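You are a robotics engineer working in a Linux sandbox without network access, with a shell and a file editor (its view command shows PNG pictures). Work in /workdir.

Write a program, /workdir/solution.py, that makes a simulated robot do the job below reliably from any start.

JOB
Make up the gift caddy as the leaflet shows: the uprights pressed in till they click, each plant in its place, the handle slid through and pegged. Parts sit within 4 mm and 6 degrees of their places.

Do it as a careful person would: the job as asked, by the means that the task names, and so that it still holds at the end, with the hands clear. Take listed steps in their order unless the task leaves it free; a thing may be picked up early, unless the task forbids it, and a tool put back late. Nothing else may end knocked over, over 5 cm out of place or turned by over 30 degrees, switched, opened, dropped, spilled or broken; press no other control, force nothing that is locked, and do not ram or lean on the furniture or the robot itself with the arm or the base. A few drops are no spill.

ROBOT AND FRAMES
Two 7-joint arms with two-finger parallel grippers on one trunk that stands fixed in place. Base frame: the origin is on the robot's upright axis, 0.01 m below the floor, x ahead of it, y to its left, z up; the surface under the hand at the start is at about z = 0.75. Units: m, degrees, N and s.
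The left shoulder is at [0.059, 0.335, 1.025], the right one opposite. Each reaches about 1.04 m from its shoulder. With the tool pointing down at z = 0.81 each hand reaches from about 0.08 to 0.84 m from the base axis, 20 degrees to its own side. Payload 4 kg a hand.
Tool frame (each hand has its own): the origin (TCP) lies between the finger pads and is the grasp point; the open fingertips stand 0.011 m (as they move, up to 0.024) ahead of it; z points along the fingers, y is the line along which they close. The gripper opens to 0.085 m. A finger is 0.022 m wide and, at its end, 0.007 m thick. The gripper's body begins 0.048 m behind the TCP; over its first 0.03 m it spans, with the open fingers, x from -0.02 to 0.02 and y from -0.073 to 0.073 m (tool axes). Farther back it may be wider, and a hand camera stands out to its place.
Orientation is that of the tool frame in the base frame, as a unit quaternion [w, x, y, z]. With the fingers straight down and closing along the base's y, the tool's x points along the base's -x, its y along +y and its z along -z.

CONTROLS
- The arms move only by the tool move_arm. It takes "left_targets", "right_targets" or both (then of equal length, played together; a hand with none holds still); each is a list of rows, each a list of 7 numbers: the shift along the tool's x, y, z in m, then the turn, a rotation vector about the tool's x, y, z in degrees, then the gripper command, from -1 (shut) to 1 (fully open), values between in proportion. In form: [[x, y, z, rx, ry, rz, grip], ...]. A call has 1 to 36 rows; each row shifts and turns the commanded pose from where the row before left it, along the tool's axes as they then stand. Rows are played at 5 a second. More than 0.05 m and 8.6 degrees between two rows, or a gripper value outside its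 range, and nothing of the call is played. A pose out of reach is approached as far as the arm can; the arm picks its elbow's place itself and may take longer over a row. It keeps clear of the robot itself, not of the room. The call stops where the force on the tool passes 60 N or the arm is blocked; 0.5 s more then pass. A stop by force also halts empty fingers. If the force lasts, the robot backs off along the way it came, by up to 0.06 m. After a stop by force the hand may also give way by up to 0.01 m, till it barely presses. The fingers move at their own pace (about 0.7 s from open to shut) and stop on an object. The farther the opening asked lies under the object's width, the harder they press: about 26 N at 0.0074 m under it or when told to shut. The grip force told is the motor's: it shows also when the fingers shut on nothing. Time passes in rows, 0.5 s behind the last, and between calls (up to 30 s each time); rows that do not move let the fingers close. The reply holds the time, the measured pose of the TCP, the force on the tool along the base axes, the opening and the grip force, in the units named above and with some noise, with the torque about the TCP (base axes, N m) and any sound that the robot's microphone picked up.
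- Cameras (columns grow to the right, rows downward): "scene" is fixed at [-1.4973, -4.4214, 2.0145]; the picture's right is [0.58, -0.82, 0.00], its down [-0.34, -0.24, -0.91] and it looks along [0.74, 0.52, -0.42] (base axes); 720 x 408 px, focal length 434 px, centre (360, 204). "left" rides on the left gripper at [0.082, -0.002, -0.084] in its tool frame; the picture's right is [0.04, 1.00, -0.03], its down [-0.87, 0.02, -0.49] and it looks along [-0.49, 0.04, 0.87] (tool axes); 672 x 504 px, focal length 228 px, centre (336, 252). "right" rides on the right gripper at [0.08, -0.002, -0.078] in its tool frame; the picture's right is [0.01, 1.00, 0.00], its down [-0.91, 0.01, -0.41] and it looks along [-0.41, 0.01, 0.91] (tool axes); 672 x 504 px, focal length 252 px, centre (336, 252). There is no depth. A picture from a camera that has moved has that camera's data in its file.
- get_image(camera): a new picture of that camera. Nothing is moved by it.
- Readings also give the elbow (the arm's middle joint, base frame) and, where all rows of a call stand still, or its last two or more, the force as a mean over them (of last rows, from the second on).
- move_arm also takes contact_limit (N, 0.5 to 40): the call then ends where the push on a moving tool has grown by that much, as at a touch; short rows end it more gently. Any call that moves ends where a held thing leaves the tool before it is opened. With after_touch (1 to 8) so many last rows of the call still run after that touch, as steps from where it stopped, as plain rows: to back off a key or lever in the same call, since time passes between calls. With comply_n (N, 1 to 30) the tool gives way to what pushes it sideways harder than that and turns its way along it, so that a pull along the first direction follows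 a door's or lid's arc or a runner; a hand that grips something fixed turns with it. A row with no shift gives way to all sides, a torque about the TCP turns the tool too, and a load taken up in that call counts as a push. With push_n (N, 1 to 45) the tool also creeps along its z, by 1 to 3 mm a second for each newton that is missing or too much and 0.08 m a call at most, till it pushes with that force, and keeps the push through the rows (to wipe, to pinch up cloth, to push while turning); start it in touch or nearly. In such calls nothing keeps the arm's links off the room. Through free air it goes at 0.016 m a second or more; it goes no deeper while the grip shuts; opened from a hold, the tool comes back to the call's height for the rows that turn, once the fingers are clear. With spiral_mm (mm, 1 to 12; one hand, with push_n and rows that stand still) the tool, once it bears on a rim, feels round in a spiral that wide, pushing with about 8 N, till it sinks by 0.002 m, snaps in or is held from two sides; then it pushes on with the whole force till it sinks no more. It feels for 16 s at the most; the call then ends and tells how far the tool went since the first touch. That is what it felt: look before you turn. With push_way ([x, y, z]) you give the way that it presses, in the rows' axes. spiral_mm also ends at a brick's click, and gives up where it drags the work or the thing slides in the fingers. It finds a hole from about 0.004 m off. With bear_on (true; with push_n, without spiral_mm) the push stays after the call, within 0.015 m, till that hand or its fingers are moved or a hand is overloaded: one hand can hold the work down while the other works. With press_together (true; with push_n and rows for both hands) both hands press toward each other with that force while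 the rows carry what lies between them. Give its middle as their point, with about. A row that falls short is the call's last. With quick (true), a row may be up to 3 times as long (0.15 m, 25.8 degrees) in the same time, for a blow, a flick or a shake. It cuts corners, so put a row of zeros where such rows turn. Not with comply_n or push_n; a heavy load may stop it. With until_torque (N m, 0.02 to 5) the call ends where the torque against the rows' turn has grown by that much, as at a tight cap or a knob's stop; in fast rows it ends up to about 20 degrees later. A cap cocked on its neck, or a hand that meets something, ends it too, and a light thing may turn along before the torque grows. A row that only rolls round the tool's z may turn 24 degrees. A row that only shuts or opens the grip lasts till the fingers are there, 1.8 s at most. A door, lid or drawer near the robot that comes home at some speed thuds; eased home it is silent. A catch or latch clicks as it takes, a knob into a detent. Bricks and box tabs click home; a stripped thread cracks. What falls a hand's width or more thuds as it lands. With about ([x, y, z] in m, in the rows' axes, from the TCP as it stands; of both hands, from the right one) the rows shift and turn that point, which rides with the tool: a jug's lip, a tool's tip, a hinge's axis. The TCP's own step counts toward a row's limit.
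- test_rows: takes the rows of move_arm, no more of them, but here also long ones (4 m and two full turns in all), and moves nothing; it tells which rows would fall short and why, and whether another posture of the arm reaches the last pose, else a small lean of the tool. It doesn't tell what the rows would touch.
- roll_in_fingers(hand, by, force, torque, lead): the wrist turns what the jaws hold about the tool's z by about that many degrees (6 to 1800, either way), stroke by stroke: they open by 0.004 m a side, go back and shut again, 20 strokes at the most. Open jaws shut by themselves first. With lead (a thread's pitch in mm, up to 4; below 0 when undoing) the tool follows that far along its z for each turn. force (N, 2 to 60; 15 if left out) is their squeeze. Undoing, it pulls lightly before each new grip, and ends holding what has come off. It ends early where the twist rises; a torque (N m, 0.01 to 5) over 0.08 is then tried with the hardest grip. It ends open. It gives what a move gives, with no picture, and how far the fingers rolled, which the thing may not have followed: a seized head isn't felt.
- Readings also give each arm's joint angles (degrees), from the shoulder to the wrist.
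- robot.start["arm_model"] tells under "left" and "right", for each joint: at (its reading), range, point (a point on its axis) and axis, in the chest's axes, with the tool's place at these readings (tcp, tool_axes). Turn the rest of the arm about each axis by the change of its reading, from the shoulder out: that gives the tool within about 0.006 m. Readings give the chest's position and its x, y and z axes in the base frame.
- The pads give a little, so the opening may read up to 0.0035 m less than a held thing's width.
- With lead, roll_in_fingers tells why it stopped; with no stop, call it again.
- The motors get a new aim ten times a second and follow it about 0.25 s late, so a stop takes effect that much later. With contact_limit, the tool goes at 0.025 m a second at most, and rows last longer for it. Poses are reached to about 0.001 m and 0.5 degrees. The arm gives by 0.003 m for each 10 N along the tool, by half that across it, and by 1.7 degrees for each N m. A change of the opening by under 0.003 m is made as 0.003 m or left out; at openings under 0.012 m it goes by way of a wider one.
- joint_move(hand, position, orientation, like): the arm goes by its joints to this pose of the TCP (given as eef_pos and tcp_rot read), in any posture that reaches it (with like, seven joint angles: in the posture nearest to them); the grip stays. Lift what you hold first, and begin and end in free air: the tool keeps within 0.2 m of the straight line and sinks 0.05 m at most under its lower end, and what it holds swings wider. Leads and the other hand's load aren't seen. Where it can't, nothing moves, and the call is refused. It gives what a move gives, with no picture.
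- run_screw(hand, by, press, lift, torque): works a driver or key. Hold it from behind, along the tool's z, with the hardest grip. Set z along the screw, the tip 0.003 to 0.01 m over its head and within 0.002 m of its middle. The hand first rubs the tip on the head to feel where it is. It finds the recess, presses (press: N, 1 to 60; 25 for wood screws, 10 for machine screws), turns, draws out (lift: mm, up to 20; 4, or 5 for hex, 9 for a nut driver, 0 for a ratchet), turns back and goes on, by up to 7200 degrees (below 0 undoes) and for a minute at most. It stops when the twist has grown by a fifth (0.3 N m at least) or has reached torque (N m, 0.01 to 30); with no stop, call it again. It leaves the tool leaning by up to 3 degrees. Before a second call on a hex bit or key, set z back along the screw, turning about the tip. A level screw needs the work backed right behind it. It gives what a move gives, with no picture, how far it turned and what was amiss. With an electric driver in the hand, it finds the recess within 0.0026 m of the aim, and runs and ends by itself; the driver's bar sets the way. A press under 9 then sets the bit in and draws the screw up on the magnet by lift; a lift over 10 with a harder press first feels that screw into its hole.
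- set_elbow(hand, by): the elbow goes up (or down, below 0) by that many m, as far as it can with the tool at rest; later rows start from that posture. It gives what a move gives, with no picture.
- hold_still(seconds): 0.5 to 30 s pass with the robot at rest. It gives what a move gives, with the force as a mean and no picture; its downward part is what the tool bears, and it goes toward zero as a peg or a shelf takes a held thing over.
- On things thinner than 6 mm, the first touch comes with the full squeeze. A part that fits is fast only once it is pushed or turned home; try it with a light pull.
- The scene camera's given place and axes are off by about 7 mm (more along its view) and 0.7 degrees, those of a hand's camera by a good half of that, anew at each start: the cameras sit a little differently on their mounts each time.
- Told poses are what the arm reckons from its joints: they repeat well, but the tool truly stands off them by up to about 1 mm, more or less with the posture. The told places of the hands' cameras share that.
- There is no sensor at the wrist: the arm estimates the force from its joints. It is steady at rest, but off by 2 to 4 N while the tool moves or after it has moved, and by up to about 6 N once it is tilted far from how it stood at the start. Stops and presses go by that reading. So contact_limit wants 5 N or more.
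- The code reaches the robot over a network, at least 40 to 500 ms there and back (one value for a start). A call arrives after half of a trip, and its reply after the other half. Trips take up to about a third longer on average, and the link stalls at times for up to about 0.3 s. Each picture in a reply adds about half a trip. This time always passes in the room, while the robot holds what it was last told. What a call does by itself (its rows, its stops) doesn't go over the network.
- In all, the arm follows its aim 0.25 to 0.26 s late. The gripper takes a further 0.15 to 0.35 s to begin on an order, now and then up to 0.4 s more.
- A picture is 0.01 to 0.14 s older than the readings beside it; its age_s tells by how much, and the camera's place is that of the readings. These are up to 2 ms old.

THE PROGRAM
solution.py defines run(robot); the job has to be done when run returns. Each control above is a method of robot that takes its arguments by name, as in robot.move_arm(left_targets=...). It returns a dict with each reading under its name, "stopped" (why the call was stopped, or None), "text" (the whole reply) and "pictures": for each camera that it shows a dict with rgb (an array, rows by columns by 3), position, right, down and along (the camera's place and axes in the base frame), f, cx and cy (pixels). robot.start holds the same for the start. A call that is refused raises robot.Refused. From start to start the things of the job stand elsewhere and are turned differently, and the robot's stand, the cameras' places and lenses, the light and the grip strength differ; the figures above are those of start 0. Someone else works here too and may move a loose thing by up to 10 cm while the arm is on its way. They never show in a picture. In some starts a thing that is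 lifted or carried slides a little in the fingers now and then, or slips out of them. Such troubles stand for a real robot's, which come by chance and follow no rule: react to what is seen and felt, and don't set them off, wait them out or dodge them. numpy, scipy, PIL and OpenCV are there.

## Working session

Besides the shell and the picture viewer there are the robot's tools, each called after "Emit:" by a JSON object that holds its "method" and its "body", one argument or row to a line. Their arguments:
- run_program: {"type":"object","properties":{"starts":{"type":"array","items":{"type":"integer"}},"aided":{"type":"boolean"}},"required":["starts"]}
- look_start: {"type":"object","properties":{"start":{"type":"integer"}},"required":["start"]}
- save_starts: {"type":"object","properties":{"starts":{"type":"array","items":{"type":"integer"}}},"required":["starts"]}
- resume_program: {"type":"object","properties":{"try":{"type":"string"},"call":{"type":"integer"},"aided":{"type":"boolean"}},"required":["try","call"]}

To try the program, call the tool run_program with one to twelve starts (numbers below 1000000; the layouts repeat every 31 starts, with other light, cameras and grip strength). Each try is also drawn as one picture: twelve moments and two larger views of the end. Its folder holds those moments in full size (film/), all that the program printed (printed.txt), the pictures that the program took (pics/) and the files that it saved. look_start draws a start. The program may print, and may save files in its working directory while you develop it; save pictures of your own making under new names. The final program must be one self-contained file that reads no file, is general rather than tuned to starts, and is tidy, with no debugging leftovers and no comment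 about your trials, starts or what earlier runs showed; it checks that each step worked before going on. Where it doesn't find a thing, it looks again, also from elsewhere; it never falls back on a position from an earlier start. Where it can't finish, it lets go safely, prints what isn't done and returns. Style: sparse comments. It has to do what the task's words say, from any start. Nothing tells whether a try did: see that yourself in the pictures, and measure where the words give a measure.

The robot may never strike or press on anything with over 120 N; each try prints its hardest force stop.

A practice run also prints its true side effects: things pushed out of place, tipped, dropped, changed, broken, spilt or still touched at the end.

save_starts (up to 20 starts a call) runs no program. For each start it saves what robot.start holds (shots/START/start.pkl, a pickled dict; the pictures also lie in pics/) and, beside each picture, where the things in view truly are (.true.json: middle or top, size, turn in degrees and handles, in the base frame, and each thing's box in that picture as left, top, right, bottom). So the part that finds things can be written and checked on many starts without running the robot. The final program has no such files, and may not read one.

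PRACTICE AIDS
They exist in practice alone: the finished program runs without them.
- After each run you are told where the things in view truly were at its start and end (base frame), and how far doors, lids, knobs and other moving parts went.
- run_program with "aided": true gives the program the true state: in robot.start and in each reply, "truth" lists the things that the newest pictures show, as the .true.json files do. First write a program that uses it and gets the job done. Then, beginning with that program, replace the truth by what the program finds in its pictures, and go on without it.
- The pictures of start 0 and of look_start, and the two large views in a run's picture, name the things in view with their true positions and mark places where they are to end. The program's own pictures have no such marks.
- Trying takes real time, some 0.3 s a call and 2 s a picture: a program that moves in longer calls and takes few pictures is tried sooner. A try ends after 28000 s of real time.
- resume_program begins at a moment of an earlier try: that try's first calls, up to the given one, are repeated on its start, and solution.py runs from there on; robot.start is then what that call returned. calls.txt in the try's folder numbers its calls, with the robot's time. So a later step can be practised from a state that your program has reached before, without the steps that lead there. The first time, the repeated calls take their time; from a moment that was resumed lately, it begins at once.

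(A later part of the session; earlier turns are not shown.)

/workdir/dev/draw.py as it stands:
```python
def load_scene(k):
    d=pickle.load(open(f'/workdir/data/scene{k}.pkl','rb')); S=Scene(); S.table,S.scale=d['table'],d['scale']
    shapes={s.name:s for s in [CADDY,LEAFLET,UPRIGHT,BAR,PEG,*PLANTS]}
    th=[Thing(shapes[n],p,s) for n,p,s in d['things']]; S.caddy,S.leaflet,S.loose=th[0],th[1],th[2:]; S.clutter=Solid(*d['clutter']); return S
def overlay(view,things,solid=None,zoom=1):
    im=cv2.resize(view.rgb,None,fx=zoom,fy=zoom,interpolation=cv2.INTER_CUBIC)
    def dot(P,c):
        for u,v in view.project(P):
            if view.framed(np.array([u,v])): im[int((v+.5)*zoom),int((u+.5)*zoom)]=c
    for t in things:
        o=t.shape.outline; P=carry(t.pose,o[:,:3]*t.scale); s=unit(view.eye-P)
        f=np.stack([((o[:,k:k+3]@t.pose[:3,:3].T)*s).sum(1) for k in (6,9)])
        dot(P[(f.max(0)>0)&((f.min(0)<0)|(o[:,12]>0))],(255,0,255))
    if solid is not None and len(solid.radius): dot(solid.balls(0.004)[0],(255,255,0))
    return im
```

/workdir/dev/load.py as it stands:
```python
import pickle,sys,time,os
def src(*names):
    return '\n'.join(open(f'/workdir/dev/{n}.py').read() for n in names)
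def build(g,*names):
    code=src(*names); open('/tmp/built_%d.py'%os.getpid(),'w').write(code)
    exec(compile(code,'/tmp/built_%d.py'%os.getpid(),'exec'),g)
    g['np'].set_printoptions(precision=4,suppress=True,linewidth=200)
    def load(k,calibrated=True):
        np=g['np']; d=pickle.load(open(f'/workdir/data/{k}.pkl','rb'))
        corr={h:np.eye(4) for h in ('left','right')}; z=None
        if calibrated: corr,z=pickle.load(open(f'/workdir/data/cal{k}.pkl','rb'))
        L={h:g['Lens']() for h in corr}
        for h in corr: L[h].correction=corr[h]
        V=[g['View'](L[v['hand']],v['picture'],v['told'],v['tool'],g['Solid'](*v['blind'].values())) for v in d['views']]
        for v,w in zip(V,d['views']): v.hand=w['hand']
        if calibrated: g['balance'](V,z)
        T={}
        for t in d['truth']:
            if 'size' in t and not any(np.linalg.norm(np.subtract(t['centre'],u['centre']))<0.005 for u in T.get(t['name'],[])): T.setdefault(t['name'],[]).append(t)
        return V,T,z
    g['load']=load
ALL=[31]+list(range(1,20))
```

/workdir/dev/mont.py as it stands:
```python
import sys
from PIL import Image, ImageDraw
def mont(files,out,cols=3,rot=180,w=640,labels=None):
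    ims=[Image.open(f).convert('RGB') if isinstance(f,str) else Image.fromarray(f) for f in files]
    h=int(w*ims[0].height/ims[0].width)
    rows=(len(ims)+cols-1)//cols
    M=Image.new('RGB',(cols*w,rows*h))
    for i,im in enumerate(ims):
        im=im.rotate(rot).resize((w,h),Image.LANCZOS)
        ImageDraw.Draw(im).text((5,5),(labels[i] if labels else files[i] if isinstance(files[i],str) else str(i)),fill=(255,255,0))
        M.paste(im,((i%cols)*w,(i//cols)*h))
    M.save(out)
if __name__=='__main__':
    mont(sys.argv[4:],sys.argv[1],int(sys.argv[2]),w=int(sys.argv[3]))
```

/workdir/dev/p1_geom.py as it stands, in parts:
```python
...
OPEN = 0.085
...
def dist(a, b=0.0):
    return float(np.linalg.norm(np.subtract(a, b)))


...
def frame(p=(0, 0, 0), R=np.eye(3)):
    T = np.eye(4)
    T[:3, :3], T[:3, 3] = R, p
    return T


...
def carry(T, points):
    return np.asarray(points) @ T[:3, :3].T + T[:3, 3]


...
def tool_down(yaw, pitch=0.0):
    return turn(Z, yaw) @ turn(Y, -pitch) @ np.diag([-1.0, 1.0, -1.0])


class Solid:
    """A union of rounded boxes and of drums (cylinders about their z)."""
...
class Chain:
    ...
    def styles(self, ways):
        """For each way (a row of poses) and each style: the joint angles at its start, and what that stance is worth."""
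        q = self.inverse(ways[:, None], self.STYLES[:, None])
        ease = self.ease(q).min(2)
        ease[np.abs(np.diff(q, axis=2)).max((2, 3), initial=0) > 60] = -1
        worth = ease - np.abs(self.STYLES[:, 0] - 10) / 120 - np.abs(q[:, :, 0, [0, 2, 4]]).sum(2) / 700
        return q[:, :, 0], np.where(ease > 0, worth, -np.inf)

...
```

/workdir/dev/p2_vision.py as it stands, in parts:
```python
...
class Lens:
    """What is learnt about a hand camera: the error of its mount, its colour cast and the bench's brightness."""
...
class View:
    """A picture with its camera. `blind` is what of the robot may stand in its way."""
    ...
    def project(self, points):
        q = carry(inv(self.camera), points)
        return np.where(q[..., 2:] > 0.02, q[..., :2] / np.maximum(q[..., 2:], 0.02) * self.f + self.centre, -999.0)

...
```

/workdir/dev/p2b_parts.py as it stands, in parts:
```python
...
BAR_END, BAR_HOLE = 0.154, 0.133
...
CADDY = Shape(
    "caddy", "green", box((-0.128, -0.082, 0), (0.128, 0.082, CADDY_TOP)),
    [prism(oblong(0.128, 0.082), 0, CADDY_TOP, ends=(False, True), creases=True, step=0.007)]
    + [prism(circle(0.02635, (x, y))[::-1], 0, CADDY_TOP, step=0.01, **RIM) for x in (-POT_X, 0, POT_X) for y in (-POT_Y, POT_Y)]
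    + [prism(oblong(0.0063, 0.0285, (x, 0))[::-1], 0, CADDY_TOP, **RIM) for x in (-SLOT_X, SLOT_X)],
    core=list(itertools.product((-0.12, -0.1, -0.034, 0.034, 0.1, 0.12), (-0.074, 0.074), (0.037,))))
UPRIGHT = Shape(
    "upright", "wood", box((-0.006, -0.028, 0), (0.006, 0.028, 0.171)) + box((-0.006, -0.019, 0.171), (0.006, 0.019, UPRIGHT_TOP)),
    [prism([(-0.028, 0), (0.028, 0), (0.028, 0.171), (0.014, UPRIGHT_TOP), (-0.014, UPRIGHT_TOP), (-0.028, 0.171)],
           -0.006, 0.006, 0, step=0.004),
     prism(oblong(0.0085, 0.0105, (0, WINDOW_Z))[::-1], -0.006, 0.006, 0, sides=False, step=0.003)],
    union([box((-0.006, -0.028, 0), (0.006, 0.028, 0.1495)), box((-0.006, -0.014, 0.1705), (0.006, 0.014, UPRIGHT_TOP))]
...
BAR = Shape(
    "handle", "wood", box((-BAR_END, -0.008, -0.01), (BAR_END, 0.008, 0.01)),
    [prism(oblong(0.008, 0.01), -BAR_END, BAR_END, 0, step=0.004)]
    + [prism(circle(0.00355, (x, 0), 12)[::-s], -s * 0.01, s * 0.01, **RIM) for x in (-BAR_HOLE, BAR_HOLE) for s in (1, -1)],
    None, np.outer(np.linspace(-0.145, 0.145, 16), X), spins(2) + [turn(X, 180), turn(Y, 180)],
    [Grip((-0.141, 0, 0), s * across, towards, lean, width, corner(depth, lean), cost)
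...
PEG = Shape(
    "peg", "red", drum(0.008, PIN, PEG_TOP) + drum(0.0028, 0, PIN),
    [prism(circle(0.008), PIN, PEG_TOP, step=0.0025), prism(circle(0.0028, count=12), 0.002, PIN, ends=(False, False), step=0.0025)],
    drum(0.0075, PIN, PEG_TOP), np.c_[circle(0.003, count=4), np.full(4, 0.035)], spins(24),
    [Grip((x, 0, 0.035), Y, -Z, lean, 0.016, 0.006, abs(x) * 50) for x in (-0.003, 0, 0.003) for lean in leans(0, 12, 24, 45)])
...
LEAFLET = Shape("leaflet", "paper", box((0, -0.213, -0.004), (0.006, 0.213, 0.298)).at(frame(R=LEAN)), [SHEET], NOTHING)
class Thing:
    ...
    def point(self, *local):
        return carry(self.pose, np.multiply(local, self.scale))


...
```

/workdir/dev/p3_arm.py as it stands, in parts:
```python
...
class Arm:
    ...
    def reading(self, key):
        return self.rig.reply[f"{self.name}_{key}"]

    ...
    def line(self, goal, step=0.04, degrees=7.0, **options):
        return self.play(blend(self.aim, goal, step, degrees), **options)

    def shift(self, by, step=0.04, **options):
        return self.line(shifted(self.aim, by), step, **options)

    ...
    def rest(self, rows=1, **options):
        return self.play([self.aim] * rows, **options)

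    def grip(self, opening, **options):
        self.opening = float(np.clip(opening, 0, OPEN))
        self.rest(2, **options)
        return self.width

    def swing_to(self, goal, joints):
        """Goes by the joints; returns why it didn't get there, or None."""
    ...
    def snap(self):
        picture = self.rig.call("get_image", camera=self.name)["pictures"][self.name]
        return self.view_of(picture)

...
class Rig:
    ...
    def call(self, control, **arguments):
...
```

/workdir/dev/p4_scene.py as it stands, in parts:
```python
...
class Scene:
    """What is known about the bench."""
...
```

Emit:
{"method": "run_program", "body": {
  "starts": [1,8],
  "aided": true
}}

```text
start 1: the program ran to its end; ended at 292 s after 203 calls; force stops 0; side effects: none; picture: runs/015_start1/film.png
truly, at the start (base frame, m): plant caddy middle [0.61, -0.206, 0.753], turned -93.0 degrees; mini heather middle [0.44, 0.011, 0.802], turned -22.0 degrees; mini cyclamen middle [0.604, -0.006, 0.792], turned 125.0 degrees; mini heather middle [0.698, 0.142, 0.8], turned -165.0 degrees; mini heather middle [0.807, 0.125, 0.8], turned -145.0 degrees; mini cyclamen middle [0.498, 0.122, 0.792], turned 52.0 degrees; mini heather middle [0.748, -0.032, 0.802], turned -16.0 degrees; handle peg middle [0.491, -0.299, 0.755], turned -123.0 degrees; handle peg middle [0.6, -0.457, 0.755], turned -27.0 degrees; handle bar middle [0.44, -0.33, 0.744], turned -97.0 degrees; handle upright middle [0.524, -0.45, 0.83], turned -108.0 degrees; handle upright middle [0.506, -0.512, 0.83], turned 74.0 degrees; parts holder middle [0.504, -0.522, 0.747], turned -106.0 degrees
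truly, at the end (base frame, m): plant caddy middle [0.611, -0.205, 0.753], turned -93.0 degrees; mini heather middle [0.438, 0.008, 0.802], turned -21.0 degrees; mini cyclamen middle [0.604, -0.006, 0.792], turned 125.0 degrees; mini heather middle [0.695, 0.143, 0.8], turned -163.0 degrees; mini heather middle [0.807, 0.125, 0.8], turned -145.0 degrees; mini cyclamen middle [0.498, 0.122, 0.792], turned 52.0 degrees; mini heather middle [0.748, -0.032, 0.802], turned -16.0 degrees; handle peg middle [0.491, -0.299, 0.755], turned -123.0 degrees; handle peg middle [0.6, -0.457, 0.755], turned -27.0 degrees; handle bar middle [0.44, -0.33, 0.744], turned -97.0 degrees; handle upright middle [0.618, -0.093, 0.833], turned -93.0 degrees; handle upright middle [0.604, -0.316, 0.833], turned 86.0 degrees; leaflet middle [0.926, -0.201, 0.858], turned -89.0 degrees; parts holder middle [0.503, -0.522, 0.747], turned -106.0 degrees; baby pumpkin middle [0.504, 0.616, 0.752], turned 33.0 degrees; card punnet right front ear middle [0.532, 0.733, 0.735], turned to 0.0 degrees (shut 90.0, open 0.0)
truly, parts that move: card punnet right front ear turns from 90 (shut) to 0 (open) degrees: 0 at the start, 0 to 0 on the way, 0 at the end; card punnet right inner wall turns from 90 (shut) to 0 (open) degrees: -0 at the start, -0 to -0 on the way, -0 at the end; card punnet right wall top turns from 90 (shut) to 0 (open) degrees: -0 at the start, -0 to -0 on the way, -0 at the end
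Not done: the purple heather is gone from its place

start 8: the program ran to its end; ended at 442 s after 223 calls; force stops 0; side effects: none; picture: runs/015_start8/film.png
truly, at the start (base frame, m): plant caddy middle [0.568, -0.139, 0.75], turned -83.0 degrees; mini heather middle [0.631, 0.057, 0.8], turned -45.0 degrees; mini cyclamen middle [0.527, 0.342, 0.789], turned 71.0 degrees; mini heather middle [0.559, 0.045, 0.797], turned 40.0 degrees; mini heather middle [0.748, 0.23, 0.797], turned -6.0 degrees; mini cyclamen middle [0.584, 0.203, 0.789], turned -59.0 degrees; mini heather middle [0.437, 0.266, 0.8], turned 21.0 degrees; handle peg middle [0.68, -0.322, 0.752], turned 147.0 degrees; handle peg middle [0.709, -0.239, 0.752], turned 132.0 degrees; handle bar middle [0.436, -0.118, 0.74], turned -85.0 degrees; handle upright middle [0.545, -0.396, 0.829], turned 83.0 degrees; handle upright middle [0.536, -0.461, 0.829], turned 83.0 degrees; parts holder middle [0.535, -0.471, 0.743], turned -97.0 degrees; leaflet middle [0.917, -0.163, 0.871], turned -72.0 degrees
truly, at the end (base frame, m): plant caddy middle [0.57, -0.139, 0.75], turned -82.0 degrees; mini heather middle [0.631, 0.056, 0.8], turned -45.0 degrees; mini cyclamen middle [0.527, 0.342, 0.789], turned 71.0 degrees; mini heather middle [0.562, 0.045, 0.797], turned 34.0 degrees; mini heather middle [0.748, 0.23, 0.797], turned -6.0 degrees; mini cyclamen middle [0.584, 0.203, 0.789], turned -60.0 degrees; mini heather middle [0.437, 0.266, 0.8], turned 21.0 degrees; handle peg middle [0.68, -0.322, 0.752], turned 147.0 degrees; handle peg middle [0.709, -0.239, 0.752], turned 132.0 degrees; handle bar middle [0.436, -0.118, 0.74], turned -85.0 degrees; handle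 upright middle [0.555, -0.026, 0.831], turned 98.0 degrees; handle upright middle [0.585, -0.252, 0.831], turned 98.0 degrees; leaflet middle [0.917, -0.163, 0.871], turned -72.0 degrees; parts holder middle [0.535, -0.471, 0.743], turned -97.0 degrees; card punnet right front ear middle [0.423, 0.827, 0.732], turned to 0.0 degrees (shut 90.0, open 0.0); baby pumpkin middle [0.489, 0.691, 0.749], turned 60.0 degrees
truly, parts that move: card punnet right front ear turns from 90 (shut) to 0 (open) degrees: 0 at the start, 0 to 0 on the way, 0 at the end; card punnet right inner wall turns from 90 (shut) to 0 (open) degrees: -0 at the start, -0 to -0 on the way, -0 at the end; card punnet right outer wall turns from 90 (shut) to 0 (open) degrees: 0 at the start, 0 to 0 on the way, 0 at the end; card punnet right wall top turns from 90 (shut) to 0 (open) degrees: -0 at the start, -0 to -0 on the way, -0 at the end
Not done: the purple heather is gone from its place
```

```bash
cd /workdir/runs; cut -c1-170 015_start1/log.txt; tail -12 015_start8/log.txt | cut -c1-170
```

```text
45 85 PLAN right upright [523.5 -450.4] w12 lean 0 short 0 worth 6.4 seat [-113.3 0.0 5.5]
49 117 refit upright q1.00 d [-0.2 0.4 -0.0] [0.0 0.2 -0.2] err [-0.6 -0.1 0.5] tilt 0
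52 119 refit upright q0.98 d [-0.2 -0.1 0.0] [0.1 0.2 0.5] err [-0.6 -0.3 0.6] tilt 0
56 126 grip 0.012 0.01184 32.5
61 132 refit caddy q0.97 d [-0.4 0.1 0.2] [0.0 0.0 0.1] err [-0.2 0.4 0.7] tilt 0
61 132 in hand upright q0.93 d [0.3 -0.2 0.5] [-0.1 -0.5 -0.0] err [-1.3 0.1 0.3] tilt 0
67 138 refit caddy q0.99 d [0.2 0.2 0.3] [0.0 0.0 -0.1] err [-0.1 0.6 1.0] tilt 0
67 138 in hand upright q0.95 d [2.2 -0.1 -0.2] [-0.1 -0.7 0.0] err [0.7 0.4 0.6] tilt 0
67 138 miss [-1.2 1.0] 38.24
73 142 refit caddy q0.98 d [0.2 -0.2 -0.0] [0.0 0.0 -0.0] err [0.2 0.3 1.0] tilt 0
73 142 in hand upright q0.96 d [-1.8 -0.1 0.6] [-0.0 0.7 -0.0] err [-0.1 0.3 0.9] tilt 1
73 142 miss [2.1 -0.7] 39.56
78 146 refit caddy q0.97 d [0.0 0.2 0.0] [0.0 0.0 0.0] err [0.2 0.6 1.0] tilt 0
78 146 in hand upright q0.97 d [1.4 0.5 -0.2] [0.1 -0.7 0.0] err [0.3 0.6 0.2] tilt 0
78 146 miss [-1.6 -0.3] 38.87
79 148  * move_arm stopped in row 4 (right hand): the force on the tool changed by as much as was asked; the commanded pose now l None
79 148 down stopped in row 4 (right hand): the force on the tool changed by as much as was asked; the commanded pose now lies on the row's line, as far along as the tool 
86 153 refit caddy q0.98 d [0.1 -0.1 0.0] [0.0 0.0 0.0] err [0.3 -0.5 1.0] tilt 0
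86 153 in hand upright q0.95 d [1.3 -1.1 0.6] [-0.2 -0.1 -0.0] err [1.2 -0.1 1.2] tilt 1
86 153 miss [-1.4 1.2] 39.77
92 158 refit caddy q0.98 d [-0.0 0.1 -0.1] [0.0 0.0 -0.0] err [0.3 -0.4 0.9] tilt 0
92 158 in hand upright q0.95 d [-2.6 0.5 0.4] [0.1 1.0 0.0] err [0.5 0.0 2.0] tilt 1
92 158 miss [3.4 0.2] 39.63
98 163 refit caddy q0.98 d [-0.0 0.1 -0.1] [0.0 0.0 -0.0] err [0.3 -0.3 0.9] tilt 0
98 163 in hand upright q0.97 d [1.3 0.3 -0.4] [0.0 -0.7 0.0] err [0.2 0.5 0.7] tilt 1
98 163 miss [-1.5 -0.8] 38.45
99 166  * move_arm stopped in row 11 (right hand): the force on the tool changed by as much as was asked; the commanded pose now  None
99 166 down stopped in row 11 (right hand): the force on the tool changed by as much as was asked; the commanded pose now lies on the row's line, as far along as the tool
100 168 push 18 None [-1.0 -1.4 18.0] [] 2.348
101 171  * move_arm None snap
101 171 push 30 None [-1.5 -0.1 25.1] ['snap'] -5.325
106 176 refit caddy q0.96 d [0.4 0.8 0.1] [0.0 0.0 -0.1] err [-0.4 0.5 0.9] tilt 0
106 176 seated upright q0.85 d [0.6 -0.1 1.5] [0.0 0.0 0.0] err [0.1 -0.1 0.8] tilt 0
106 176 PLAN right upright [506.0 -512.3] w12 lean 0 short 0 worth 6.7 seat [113.3 0.0 5.5]
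109 181 refit upright q1.00 d [-0.4 0.2 -0.0] [0.0 0.2 -0.5] err [-0.1 -0.0 0.5] tilt 0
112 183 refit upright q0.96 d [-0.2 0.1 -0.0] [0.1 0.2 0.2] err [-0.1 -0.0 0.5] tilt 0
116 190 grip 0.012 0.01184 33
121 195 refit caddy q0.94 d [0.1 -0.5 -0.1] [-0.0 0.0 -0.0] err [-0.3 -0.0 0.8] tilt 0
121 195 in hand upright q0.30 d [2.1 -0.2 -1.0] [0.1 1.3 -0.0] err [-3.6 0.1 15.8] tilt 5
127 201 refit caddy q0.97 d [0.2 -0.0 -0.0] [-0.0 0.0 0.1] err [-0.0 -0.0 0.8] tilt 0
127 201 in hand upright q0.59 d [1.7 -0.4 -0.2] [-0.0 0.8 -0.0] err [-1.8 -0.4 14.8] tilt 3
127 201 miss [-1.4 -0.5] 38.67
133 206 refit caddy q0.97 d [-0.6 0.2 -0.2] [-0.0 0.0 -0.2] err [0.3 0.2 0.5] tilt 0
133 206 in hand upright q0.48 d [-0.9 0.3 0.2] [0.0 0.6 0.0] err [-1.8 0.4 15.4] tilt 2
133 206 miss [-1.3 0.5] 39.4
139 211 refit caddy q0.97 d [-0.3 0.1 0.2] [-0.0 0.0 -0.2] err [0.0 0.3 0.8] tilt 0
139 211 in hand upright q0.64 d [0.0 -0.2 -1.2] [-0.0 0.1 -0.0] err [-1.5 -0.6 14.4] tilt 1
139 211 miss [-1.1 0.5] 37.24
140 213  * move_arm stopped in row 8 (right hand): the force on the tool changed by as much as was asked; the commanded pose now l None
140 213 down stopped in row 8 (right hand): the force on the tool changed by as much as was asked; the commanded pose now lies on the row's line, as far along as the tool
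141 215 push 18 None [-2.2 0.4 17.8] [] 15.22
142 217  * move_arm None snap
142 217 push 30 None [-4.3 -1.4 19.1] ['snap'] 6.749
147 223 refit caddy q0.96 d [1.0 -0.2 -0.1] [-0.0 0.0 0.2] err [-0.0 0.1 0.7] tilt 0
147 223 seated upright q0.86 d [0.0 0.3 0.4] [-0.0 0.0 -0.0] err [0.3 -0.1 -0.5] tilt 0
147 223 PLAN right white heather [699.0 143.7] w53 lean 36 short 0 worth 6.0 seat [-68.0 44.0 4.0]
150 229 refit white heather q0.00 d [0.0 0.0 0.0] [0.0 0.0 0.0] err [1.0 1.7 -0.4] tilt 0
153 232 refit white heather q0.00 d [0.0 0.0 0.0] [0.0 0.0 0.0] err [1.0 1.7 -0.4] tilt 0
157 238 grip 0.0488 0.05227 0.9
163 246 refit caddy q1.00 d [0.1 -0.4 -0.0] [-0.0 0.0 -0.2] err [0.1 -0.4 0.7] tilt 0
163 246 in hand white heather q0.00 d [0.0 0.0 0.0] [0.0 0.0 0.0] err [-89.5 -108.7 151.4] tilt 0
169 252 refit caddy q0.95 d [0.0 0.6 0.0] [0.0 0.0 0.4] err [0.1 0.3 0.7] tilt 0
169 252 in hand white heather q0.00 d [0.0 0.0 0.0] [0.0 0.0 0.0] err [-89.6 -109.9 42.0] tilt 0
169 252 miss [-0.5 1.5] 40.26
175 257 refit caddy q0.95 d [0.1 -0.1 0.0] [0.0 0.0 -0.0] err [0.2 0.2 0.7] tilt 0
175 257 in hand white heather q0.00 d [0.0 0.0 0.0] [0.0 0.0 0.0] err [-89.8 -108.0 41.9] tilt 0
175 257 miss [0.5 -0.5] 40.14
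181 262 refit caddy q0.95 d [-0.1 -0.1 0.1] [0.0 0.0 0.0] err [0.1 0.1 0.8] tilt 0
181 262 in hand white heather q0.00 d [0.0 0.0 0.0] [0.0 0.0 0.0] err [-90.3 -108.5 42.4] tilt 0
181 262 miss [0.8 0.0] 40.56
182 265 down None -4.341 [1.5 2.5 0.3]
187 271 refit caddy q0.95 d [0.2 0.4 -0.1] [-0.0 0.0 -0.2] err [0.4 0.4 0.7] tilt 0
187 271 seated white heather q0.00 d [0.0 0.0 0.0] [0.0 0.0 0.0] err [-89.3 -108.2 1.8] tilt 0
187 271 PLAN right purple heather [439.4 10.7] w53 lean 0 short 0 worth 6.7 seat [68.0 44.0 4.0]
190 276 refit purple heather q1.00 d [0.8 -0.7 0.0] [0.0 0.0 -0.0] err [0.2 -0.9 0.4] tilt 0
193 278 refit purple heather q0.79 d [1.1 -3.7 0.0] [0.0 -0.0 0.0] err [0.5 -3.9 0.4] tilt 0
197 284 grip 0.0488 0.05227 0.8
203 292 TROUBLE the purple heather is gone from its place
203 292 END cpu 27.52 11100000000
201 390 in hand white heather q0.31 d [3.3 -8.2 1.3] [-2.6 -1.1 0.0] err [44.9 -115.7 48.2] tilt 0
201 390 miss [0.2 0.3] 41.89
202 394  * move_arm stopped in row 12 (right hand): the force on the tool changed by as much as was asked; the commanded pose now  None
202 394 down stopped in row 12 (right hand): the force on the tool changed by as much as was asked; the commanded pose now lies on the row's line, as far along as the too
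207 402 refit caddy q0.94 d [0.1 0.2 -0.2] [0.0 0.0 0.0] err [0.0 -0.1 0.7] tilt 0
207 402 seated white heather q0.00 d [0.0 0.0 0.0] [0.0 0.0 0.0] err [43.0 -110.0 4.9] tilt 0
207 402 PLAN right purple heather [629.9 57.0] w53 lean -12 short 0 worth 6.3 seat [68.0 44.0 4.0]
210 417 refit purple heather q0.67 d [2.3 0.7 0.0] [0.0 0.0 -0.0] err [1.2 0.6 0.5] tilt 0
213 421 refit purple heather q0.69 d [1.1 0.1 0.0] [0.0 0.0 0.0] err [-0.0 0.0 0.5] tilt 0
217 430 grip 0.0504 0.05356 0.2
223 441 TROUBLE the purple heather is gone from its place
223 441 END cpu 30.16 11110000000
```

```bash
cd /workdir/dev && cat >> draw.py <<'E'
def load_run(name):
    D=pickle.load(open(f'/workdir/runs/{name}/views.pkl','rb')); shapes={s.name:s for s in [CADDY,LEAFLET,UPRIGHT,BAR,PEG,*PLANTS]}; out={}
    last={d['hand']:d['lens'] for d in D}
    for d in D:
        L=Lens(); L.correction,L.cast=last[d['hand']] if not d['things'] else d['lens']
        v=View(L,dict(rgb=cv2.imdecode(d['png'],1),f=d['f'],cx=d['centre'][0],cy=d['centre'][1]),d['told'],d['tool'],Solid(*d['blind'])); v.d=d
        S=Scene(); S.table,S.scale=d['table'],d['scale']
        if d['things']:
            th=[Thing(shapes[n],p,s) for n,p,s in d['things']]; S.caddy,S.leaflet,S.loose=th[0],th[1],th[2:]
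        for s,f in zip(S.seats,d['filled']): s.filled=f
        v.scene=S; v.held=next((S.loose[i] for i in d['held'].values()),None); out[d['n']]=v
    return out
def crop(view,im,point,zoom,half=(110,82)):
    u,v=((view.project(point)+.5)*zoom).astype(int); h=np.multiply(half,zoom).astype(int)
    return np.pad(im,((2000,2000),(2000,2000),(0,0)))[v+2000-h[1]:v+2000+h[1],u+2000-h[0]:u+2000+h[0]]
E
cat > show.py <<'E'
from load import *
from mont import mont
build(globals(),'p1_geom','p2_vision','p2b_parts','p3_arm','p4_scene','draw')
R=load_run(sys.argv[1]); ims=[]; N=[]
for a in sys.argv[2:]:
    n=int(a.rstrip('zpt')); n=min(R,key=lambda k:abs(k-n)); v=R[n]; S=v.scene; N.append(str(n))
    things=[S.caddy]+S.loose+S.fitted if S.caddy and 'p' not in a else []
    if 'z' in a: ims.append(crop(v,overlay(v,things,zoom=3),v.held.point(BAR_END*(v.held.shape is BAR),0,0) if v.held else carry(v.tool,(0,0,.03)),3))
    else: ims.append(overlay(v,things))
mont(ims,'/tmp/m.png',min(3,len(ims)),w=660,labels=N,rot=0)
E
python show.py 015_start1 67 67z 73z 121 127z 156
```

```text
(no output)
```

View /tmp/m.png

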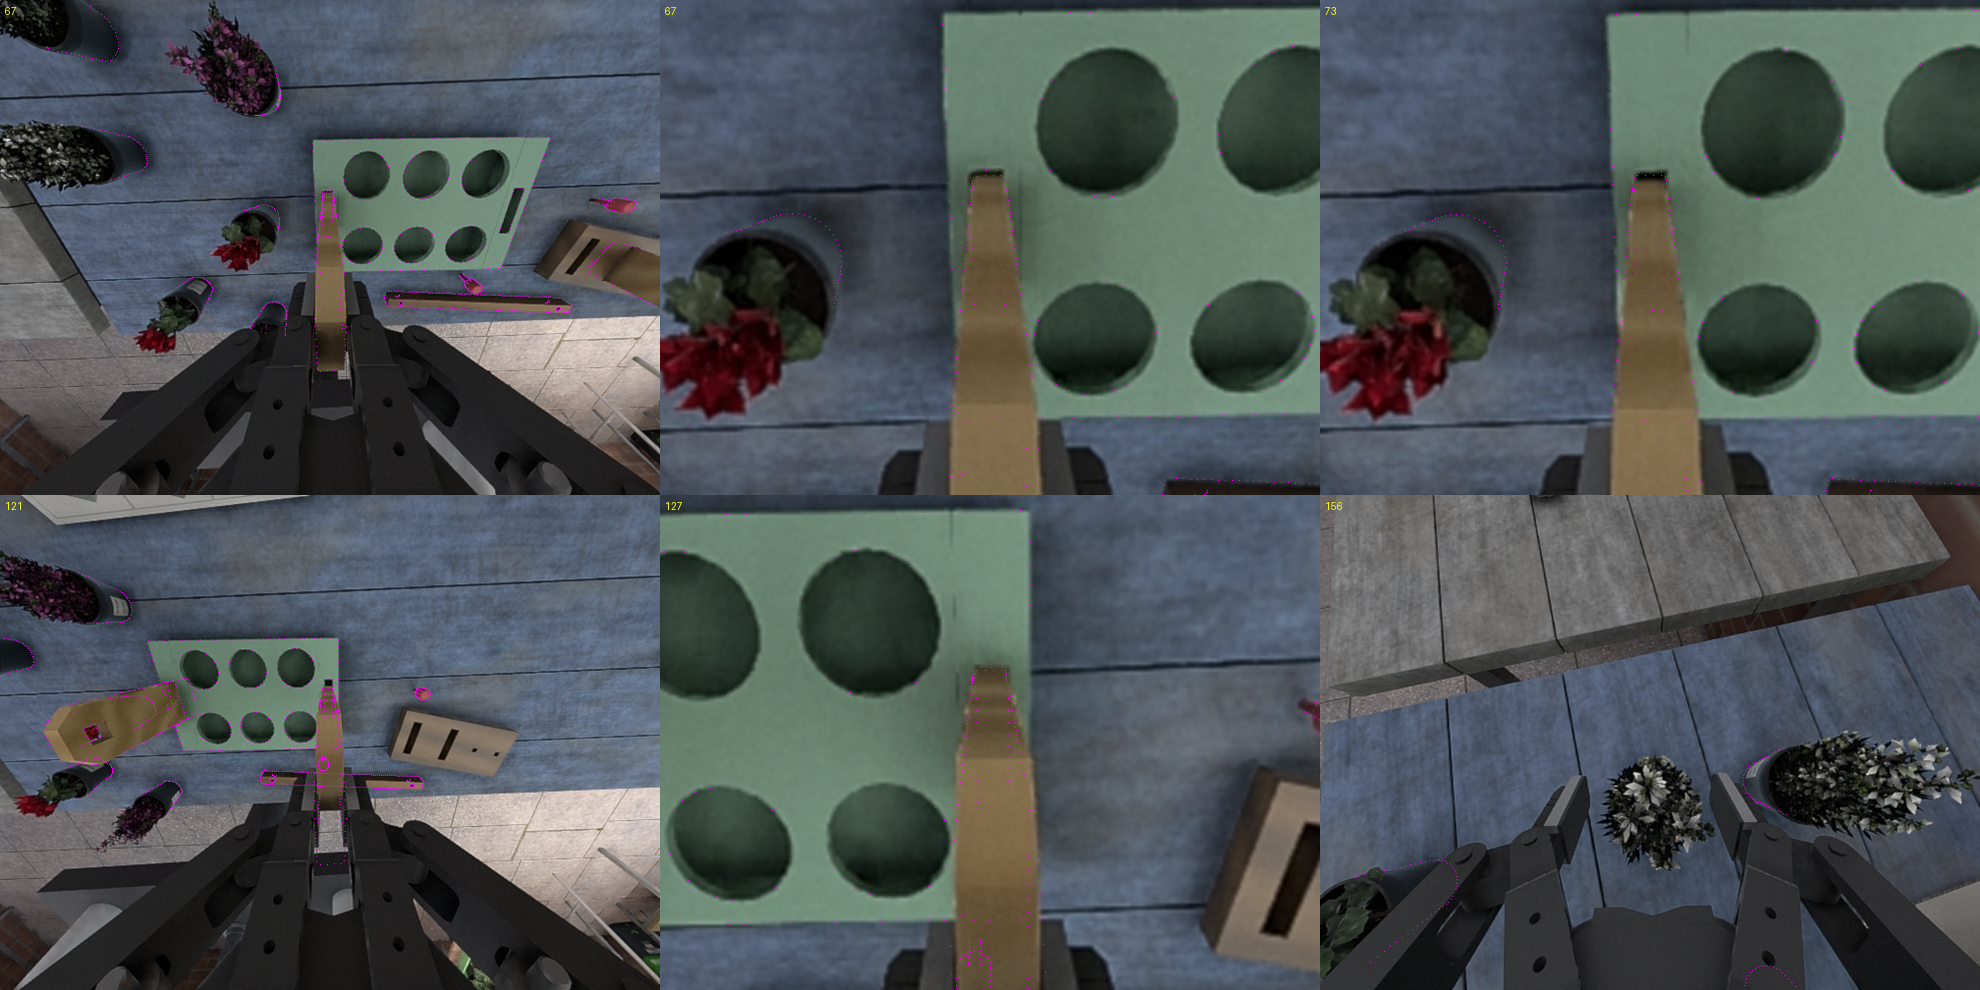

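```bash
cd /workdir/dev && cat > e8.py <<'E'
def run(robot):
    rig=Rig(robot); a=rig.arms['right']; log=open('log.txt','w')
    T={'p':(0.440,0.011,.802,.137),'r':(.604,-.006,.792,.116),'w':(.698,.142,.800,.132)}
    l=rig.arms['left']; l.shift(.06*Z); 
    def go(a,G):
        q,w=a.chain.styles(G[None,None]); k=np.argmax(w[0]-np.abs(q[0]-a.joints).max(1)/400); a.swing_to(G,q[0,k])
    go(l,frame((.28,.72,1.1),tool_down(240))); a.shift(.04*Z)
    for n,yaws in (('p',(0,45,90)),('r',(0,))):
        x,y,z,h=T[n]; top=.7335+h
        for yaw in yaws:
            a.grip(OPEN); go(a,frame((x,y,top+.1),tool_down(yaw)))
            o=[]
            for d in ((0,10,20,27,34,39,44) if yaw==0 else (14,34,44)):
                a.line(frame((x,y,top-d/1000),tool_down(yaw)),.02); a.grip(0.0); a.rest(3)
                o.append('%d:%.1f/%.0f'%(d,a.width*1000,a.reading('grip_force'))); a.grip(.075)
            a.shift(.12*Z); print(n,yaw,*o)
E
cat p1_geom.py p2_vision.py p2b_parts.py p3_arm.py e8.py > ../solution.py; grep -n "grip\|width" e3.py e4.py e5.py | head -20
```

```text
e3.py:8:            x.grip(h,w,1,tag='w%.3f'%w)
e3.py:9:            if x.r[h+'_grip_force']>12: break
e3.py:14:            x.grip(h,0.0,4); x.snap(h)
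e3.py:16:        x.grip(h,0.085)
e4.py:10:            x.grip(h,w); x.snap('left')['other']=x.pose(h)
e4.py:15:    x.grip(h,0.0); x.snap(h)
e5.py:21:    x.go(h,S+[0,0,0.932],down(6),step=0.005); x.grip(h,0.03)
e5.py:29:            x.grip(h,w); x.snap('left')['other']=x.pose(h)
```

Emit:
{"method": "run_program", "body": {
  "starts": [1]
}}

```text
start 1: the program ran to its end; ended at 179 s after 95 calls; force stops 0; side effects: none; picture: runs/016_start1/film.png
truly, at the start (base frame, m): plant caddy middle [0.61, -0.206, 0.753], turned -93.0 degrees; mini heather middle [0.44, 0.011, 0.802], turned -22.0 degrees; mini cyclamen middle [0.604, -0.006, 0.792], turned 125.0 degrees; mini heather middle [0.698, 0.142, 0.8], turned -165.0 degrees; mini heather middle [0.807, 0.125, 0.8], turned -145.0 degrees; mini cyclamen middle [0.498, 0.122, 0.792], turned 52.0 degrees; mini heather middle [0.748, -0.032, 0.802], turned -16.0 degrees; handle peg middle [0.491, -0.299, 0.755], turned -123.0 degrees; handle peg middle [0.6, -0.457, 0.755], turned -27.0 degrees; handle bar middle [0.44, -0.33, 0.744], turned -97.0 degrees; handle upright middle [0.524, -0.45, 0.83], turned -108.0 degrees; handle upright middle [0.506, -0.512, 0.83], turned 74.0 degrees; parts holder middle [0.504, -0.522, 0.747], turned -106.0 degrees
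truly, at the end (base frame, m): plant caddy middle [0.61, -0.206, 0.753], turned -93.0 degrees; mini heather middle [0.451, 0.045, 0.802], turned -48.0 degrees; mini cyclamen middle [0.604, -0.004, 0.792], turned 129.0 degrees; mini heather middle [0.698, 0.142, 0.8], turned -165.0 degrees; mini heather middle [0.807, 0.125, 0.8], turned -145.0 degrees; mini cyclamen middle [0.498, 0.122, 0.792], turned 52.0 degrees; mini heather middle [0.748, -0.032, 0.802], turned -16.0 degrees; handle peg middle [0.491, -0.299, 0.755], turned -123.0 degrees; handle bar middle [0.44, -0.33, 0.744], turned -97.0 degrees; handle upright middle [0.524, -0.45, 0.83], turned -108.0 degrees; handle upright middle [0.506, -0.512, 0.83], turned 74.0 degrees; leaflet middle [0.926, -0.201, 0.858], turned -89.0 degrees; baby pumpkin middle [0.504, 0.616, 0.752], turned 33.0 degrees; card punnet right front ear middle [0.532, 0.733, 0.735], turned to 0.0 degrees (shut 90.0, open 0.0)
truly, parts that move: card punnet right front ear turns from 90 (shut) to 0 (open) degrees: 0 at the start, 0 to 0 on the way, 0 at the end
p 0 0:11.3/33 10:36.8/33 20:38.4/33 27:40.5/31 34:40.7/32 39:40.0/32 44:40.0/32
p 45 14:47.1/31 34:0.0/23 44:0.0/26
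p 90 14:0.0/26 34:0.0/23 44:0.0/26
r 0 0:45.5/33 10:45.5/32 20:44.9/32 27:43.9/32 34:49.7/32 39:50.8/31 44:55.7/32
```

```bash
cd /workdir/dev; cat > e8.py <<'E'
def run(robot):
    rig=Rig(robot); a=rig.arms['right']; log=open('log.txt','w')
    T={'p':(0.440,0.011,.802,.137),'r':(.604,-.006,.792,.116),'w':(.698,.142,.800,.132),'r2':(.498,.122,.792,.116)}
    l=rig.arms['left']; l.shift(.06*Z); 
    def go(a,G):
        q,w=a.chain.styles(G[None,None]); k=np.argmax(w[0]-np.abs(q[0]-a.joints).max(1)/400); a.swing_to(G,q[0,k])
    def tr(p):
        rig.call('get_image',camera=a.name); t=min((t for t in rig.reply['truth'] if 'mini' in t['name']),key=lambda t:dist(t['centre'][:2],p)); return t
    go(l,frame((.28,.72,1.1),tool_down(240))); a.shift(.04*Z)
    for n in ('p','r','w'):
        if n=='w':
            go(a,frame((.28,-.72,1.1),tool_down(-240))); a=l
        x,y,z,h=T[n]; top=.7335+h; a.grip(OPEN); go(a,frame((x,y,top+.1),tool_down(0)))
        for yaw,d in [(0,40),(20,40),(40,40),(60,40),(80,40),(80,25),(80,10),(40,25),(40,10),(0,25),(0,10)]:
            t=tr((x,y)); x,y=t['centre'][:2]
            a.line(frame((x,y,top+.04),tool_down(yaw)),.02); a.line(frame((x,y,top-d/1000),tool_down(yaw)),.02); a.grip(0.06)
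            for w in np.arange(.056,.02,-.004):
                a.grip(w)
                if a.reading('grip_force')>8: break
            o='%.1f/%.0f'%(a.width*1000,a.reading('grip_force')); u=tr((x,y)); a.grip(OPEN)
            print(n,yaw,d,'rel %.0f'%((t['yaw']-yaw)%360),o,'moved',np.round(np.subtract(u['centre'],t['centre'])*1000),u['yaw']-t['yaw'],u['tilt'],file=log)
            a.line(frame((x,y,top+.04),tool_down(yaw)),.02)
        a.shift(.12*Z)
E
cat p1_geom.py p2_vision.py p2b_parts.py p3_arm.py e8.py > ../solution.py
```

```text
(no output)
```

Emit:
{"method": "run_program", "body": {
  "starts": [1],
  "aided": true
}}

```text
start 1: the program ran to its end; ended at 486 s after 398 calls; force stops 0; side effects: none; picture: runs/017_start1/film.png
truly, at the start (base frame, m): plant caddy middle [0.61, -0.206, 0.753], turned -93.0 degrees; mini heather middle [0.44, 0.011, 0.802], turned -22.0 degrees; mini cyclamen middle [0.604, -0.006, 0.792], turned 125.0 degrees; mini heather middle [0.698, 0.142, 0.8], turned -165.0 degrees; mini heather middle [0.807, 0.125, 0.8], turned -145.0 degrees; mini cyclamen middle [0.498, 0.122, 0.792], turned 52.0 degrees; mini heather middle [0.748, -0.032, 0.802], turned -16.0 degrees; handle peg middle [0.491, -0.299, 0.755], turned -123.0 degrees; handle peg middle [0.6, -0.457, 0.755], turned -27.0 degrees; handle bar middle [0.44, -0.33, 0.744], turned -97.0 degrees; handle upright middle [0.524, -0.45, 0.83], turned -108.0 degrees; handle upright middle [0.506, -0.512, 0.83], turned 74.0 degrees; parts holder middle [0.504, -0.522, 0.747], turned -106.0 degrees
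truly, at the end (base frame, m): plant caddy middle [0.61, -0.206, 0.753], turned -93.0 degrees; mini heather middle [0.441, 0.01, 0.802], turned -18.0 degrees; mini cyclamen middle [0.606, -0.023, 0.792], turned 123.0 degrees; mini heather middle [0.681, 0.153, 0.8], turned -176.0 degrees; mini heather middle [0.807, 0.125, 0.8], turned -145.0 degrees; mini cyclamen middle [0.498, 0.122, 0.792], turned 52.0 degrees; mini heather middle [0.748, -0.032, 0.802], turned -16.0 degrees; handle peg middle [0.491, -0.299, 0.755], turned -123.0 degrees; handle peg middle [0.6, -0.457, 0.755], turned -27.0 degrees; handle bar middle [0.44, -0.33, 0.744], turned -97.0 degrees; handle upright middle [0.524, -0.45, 0.83], turned -108.0 degrees; handle upright middle [0.506, -0.512, 0.83], turned 74.0 degrees
truly, parts that move: card punnet right front ear turns from 90 (shut) to 0 (open) degrees: 0 at the start, 0 to 0 on the way, 0 at the end
```

```bash
cd /workdir/runs; cat 017_start1/log.txt
```

```text
p 0 40 rel 338 51.3/16 moved [0. 0. 0.] 0.0 0
p 20 40 rel 318 48.1/20 moved [ 1. -1.  0.] 0.0 0
p 40 40 rel 298 46.7/17 moved [ 1. -1.  0.] 0.0 0
p 60 40 rel 278 47.1/17 moved [0. 0. 0.] 0.0 0
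p 80 40 rel 258 49.9/18 moved [-1.  0.  0.] 0.0 0
p 80 25 rel 258 50.8/18 moved [-1.  0.  0.] 0.0 0
p 80 10 rel 258 45.3/30 moved [-2.  1.  2.] 4.0 4
p 40 25 rel 303 45.3/21 moved [ 1. -2.  0.] -1.0 0
p 40 10 rel 302 39.6/17 moved [ 1. -2.  0.] 0.0 0
p 0 25 rel 342 51.3/18 moved [0. 0. 0.] 0.0 0
p 0 10 rel 342 43.7/19 moved [ 0. -1.  0.] 0.0 0
r 0 40 rel 125 50.4/17 moved [ 0. -3.  0.] 0.0 2
r 20 40 rel 104 45.5/18 moved [ 0. -1.  0.] -3.0 2
r 40 40 rel 81 48.1/18 moved [0. 1. 0.] 1.0 0
r 60 40 rel 62 24.4/0 moved [0. 0. 0.] 0.0 0
r 80 40 rel 42 24.4/0 moved [0. 0. 0.] 0.0 0
r 80 25 rel 42 24.4/0 moved [0. 0. 0.] 0.0 0
r 80 10 rel 42 24.4/0 moved [0. 0. 0.] 0.0 0
r 40 25 rel 82 46.7/19 moved [ 0. -1.  1.] 0.0 3
r 40 10 rel 82 46.5/19 moved [-1.  1.  0.] 0.0 1
r 0 25 rel 122 43.9/18 moved [ 0. -5.  1.] -1.0 6
r 0 10 rel 123 45.5/17 moved [0. 0. 0.] 0.0 0
w 0 40 rel 195 53.6/12 moved [0. 0. 0.] 0.0 0
w 20 40 rel 175 44.4/18 moved [-3. -1.  0.] -13.0 0
w 40 40 rel 142 43.7/18 moved [-1.  1.  0.] 1.0 0
w 60 40 rel 123 50.4/19 moved [-2.  1.  0.] 1.0 0
w 80 40 rel 104 52.4/19 moved [-2.  1.  0.] -1.0 0
w 80 25 rel 103 48.8/17 moved [-3.  0.  0.] 0.0 0
w 80 10 rel 103 40.7/17 moved [-4.  1.  0.] -2.0 0
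w 40 25 rel 141 42.3/17 moved [-1.  2.  0.] 3.0 1
w 40 10 rel 144 40.0/18 moved [-1.  2.  0.] 0.0 1
w 0 25 rel 184 50.8/18 moved [0. 1. 0.] 0.0 0
w 0 10 rel 184 45.5/31 moved [0. 3. 0.] 0.0 0
```

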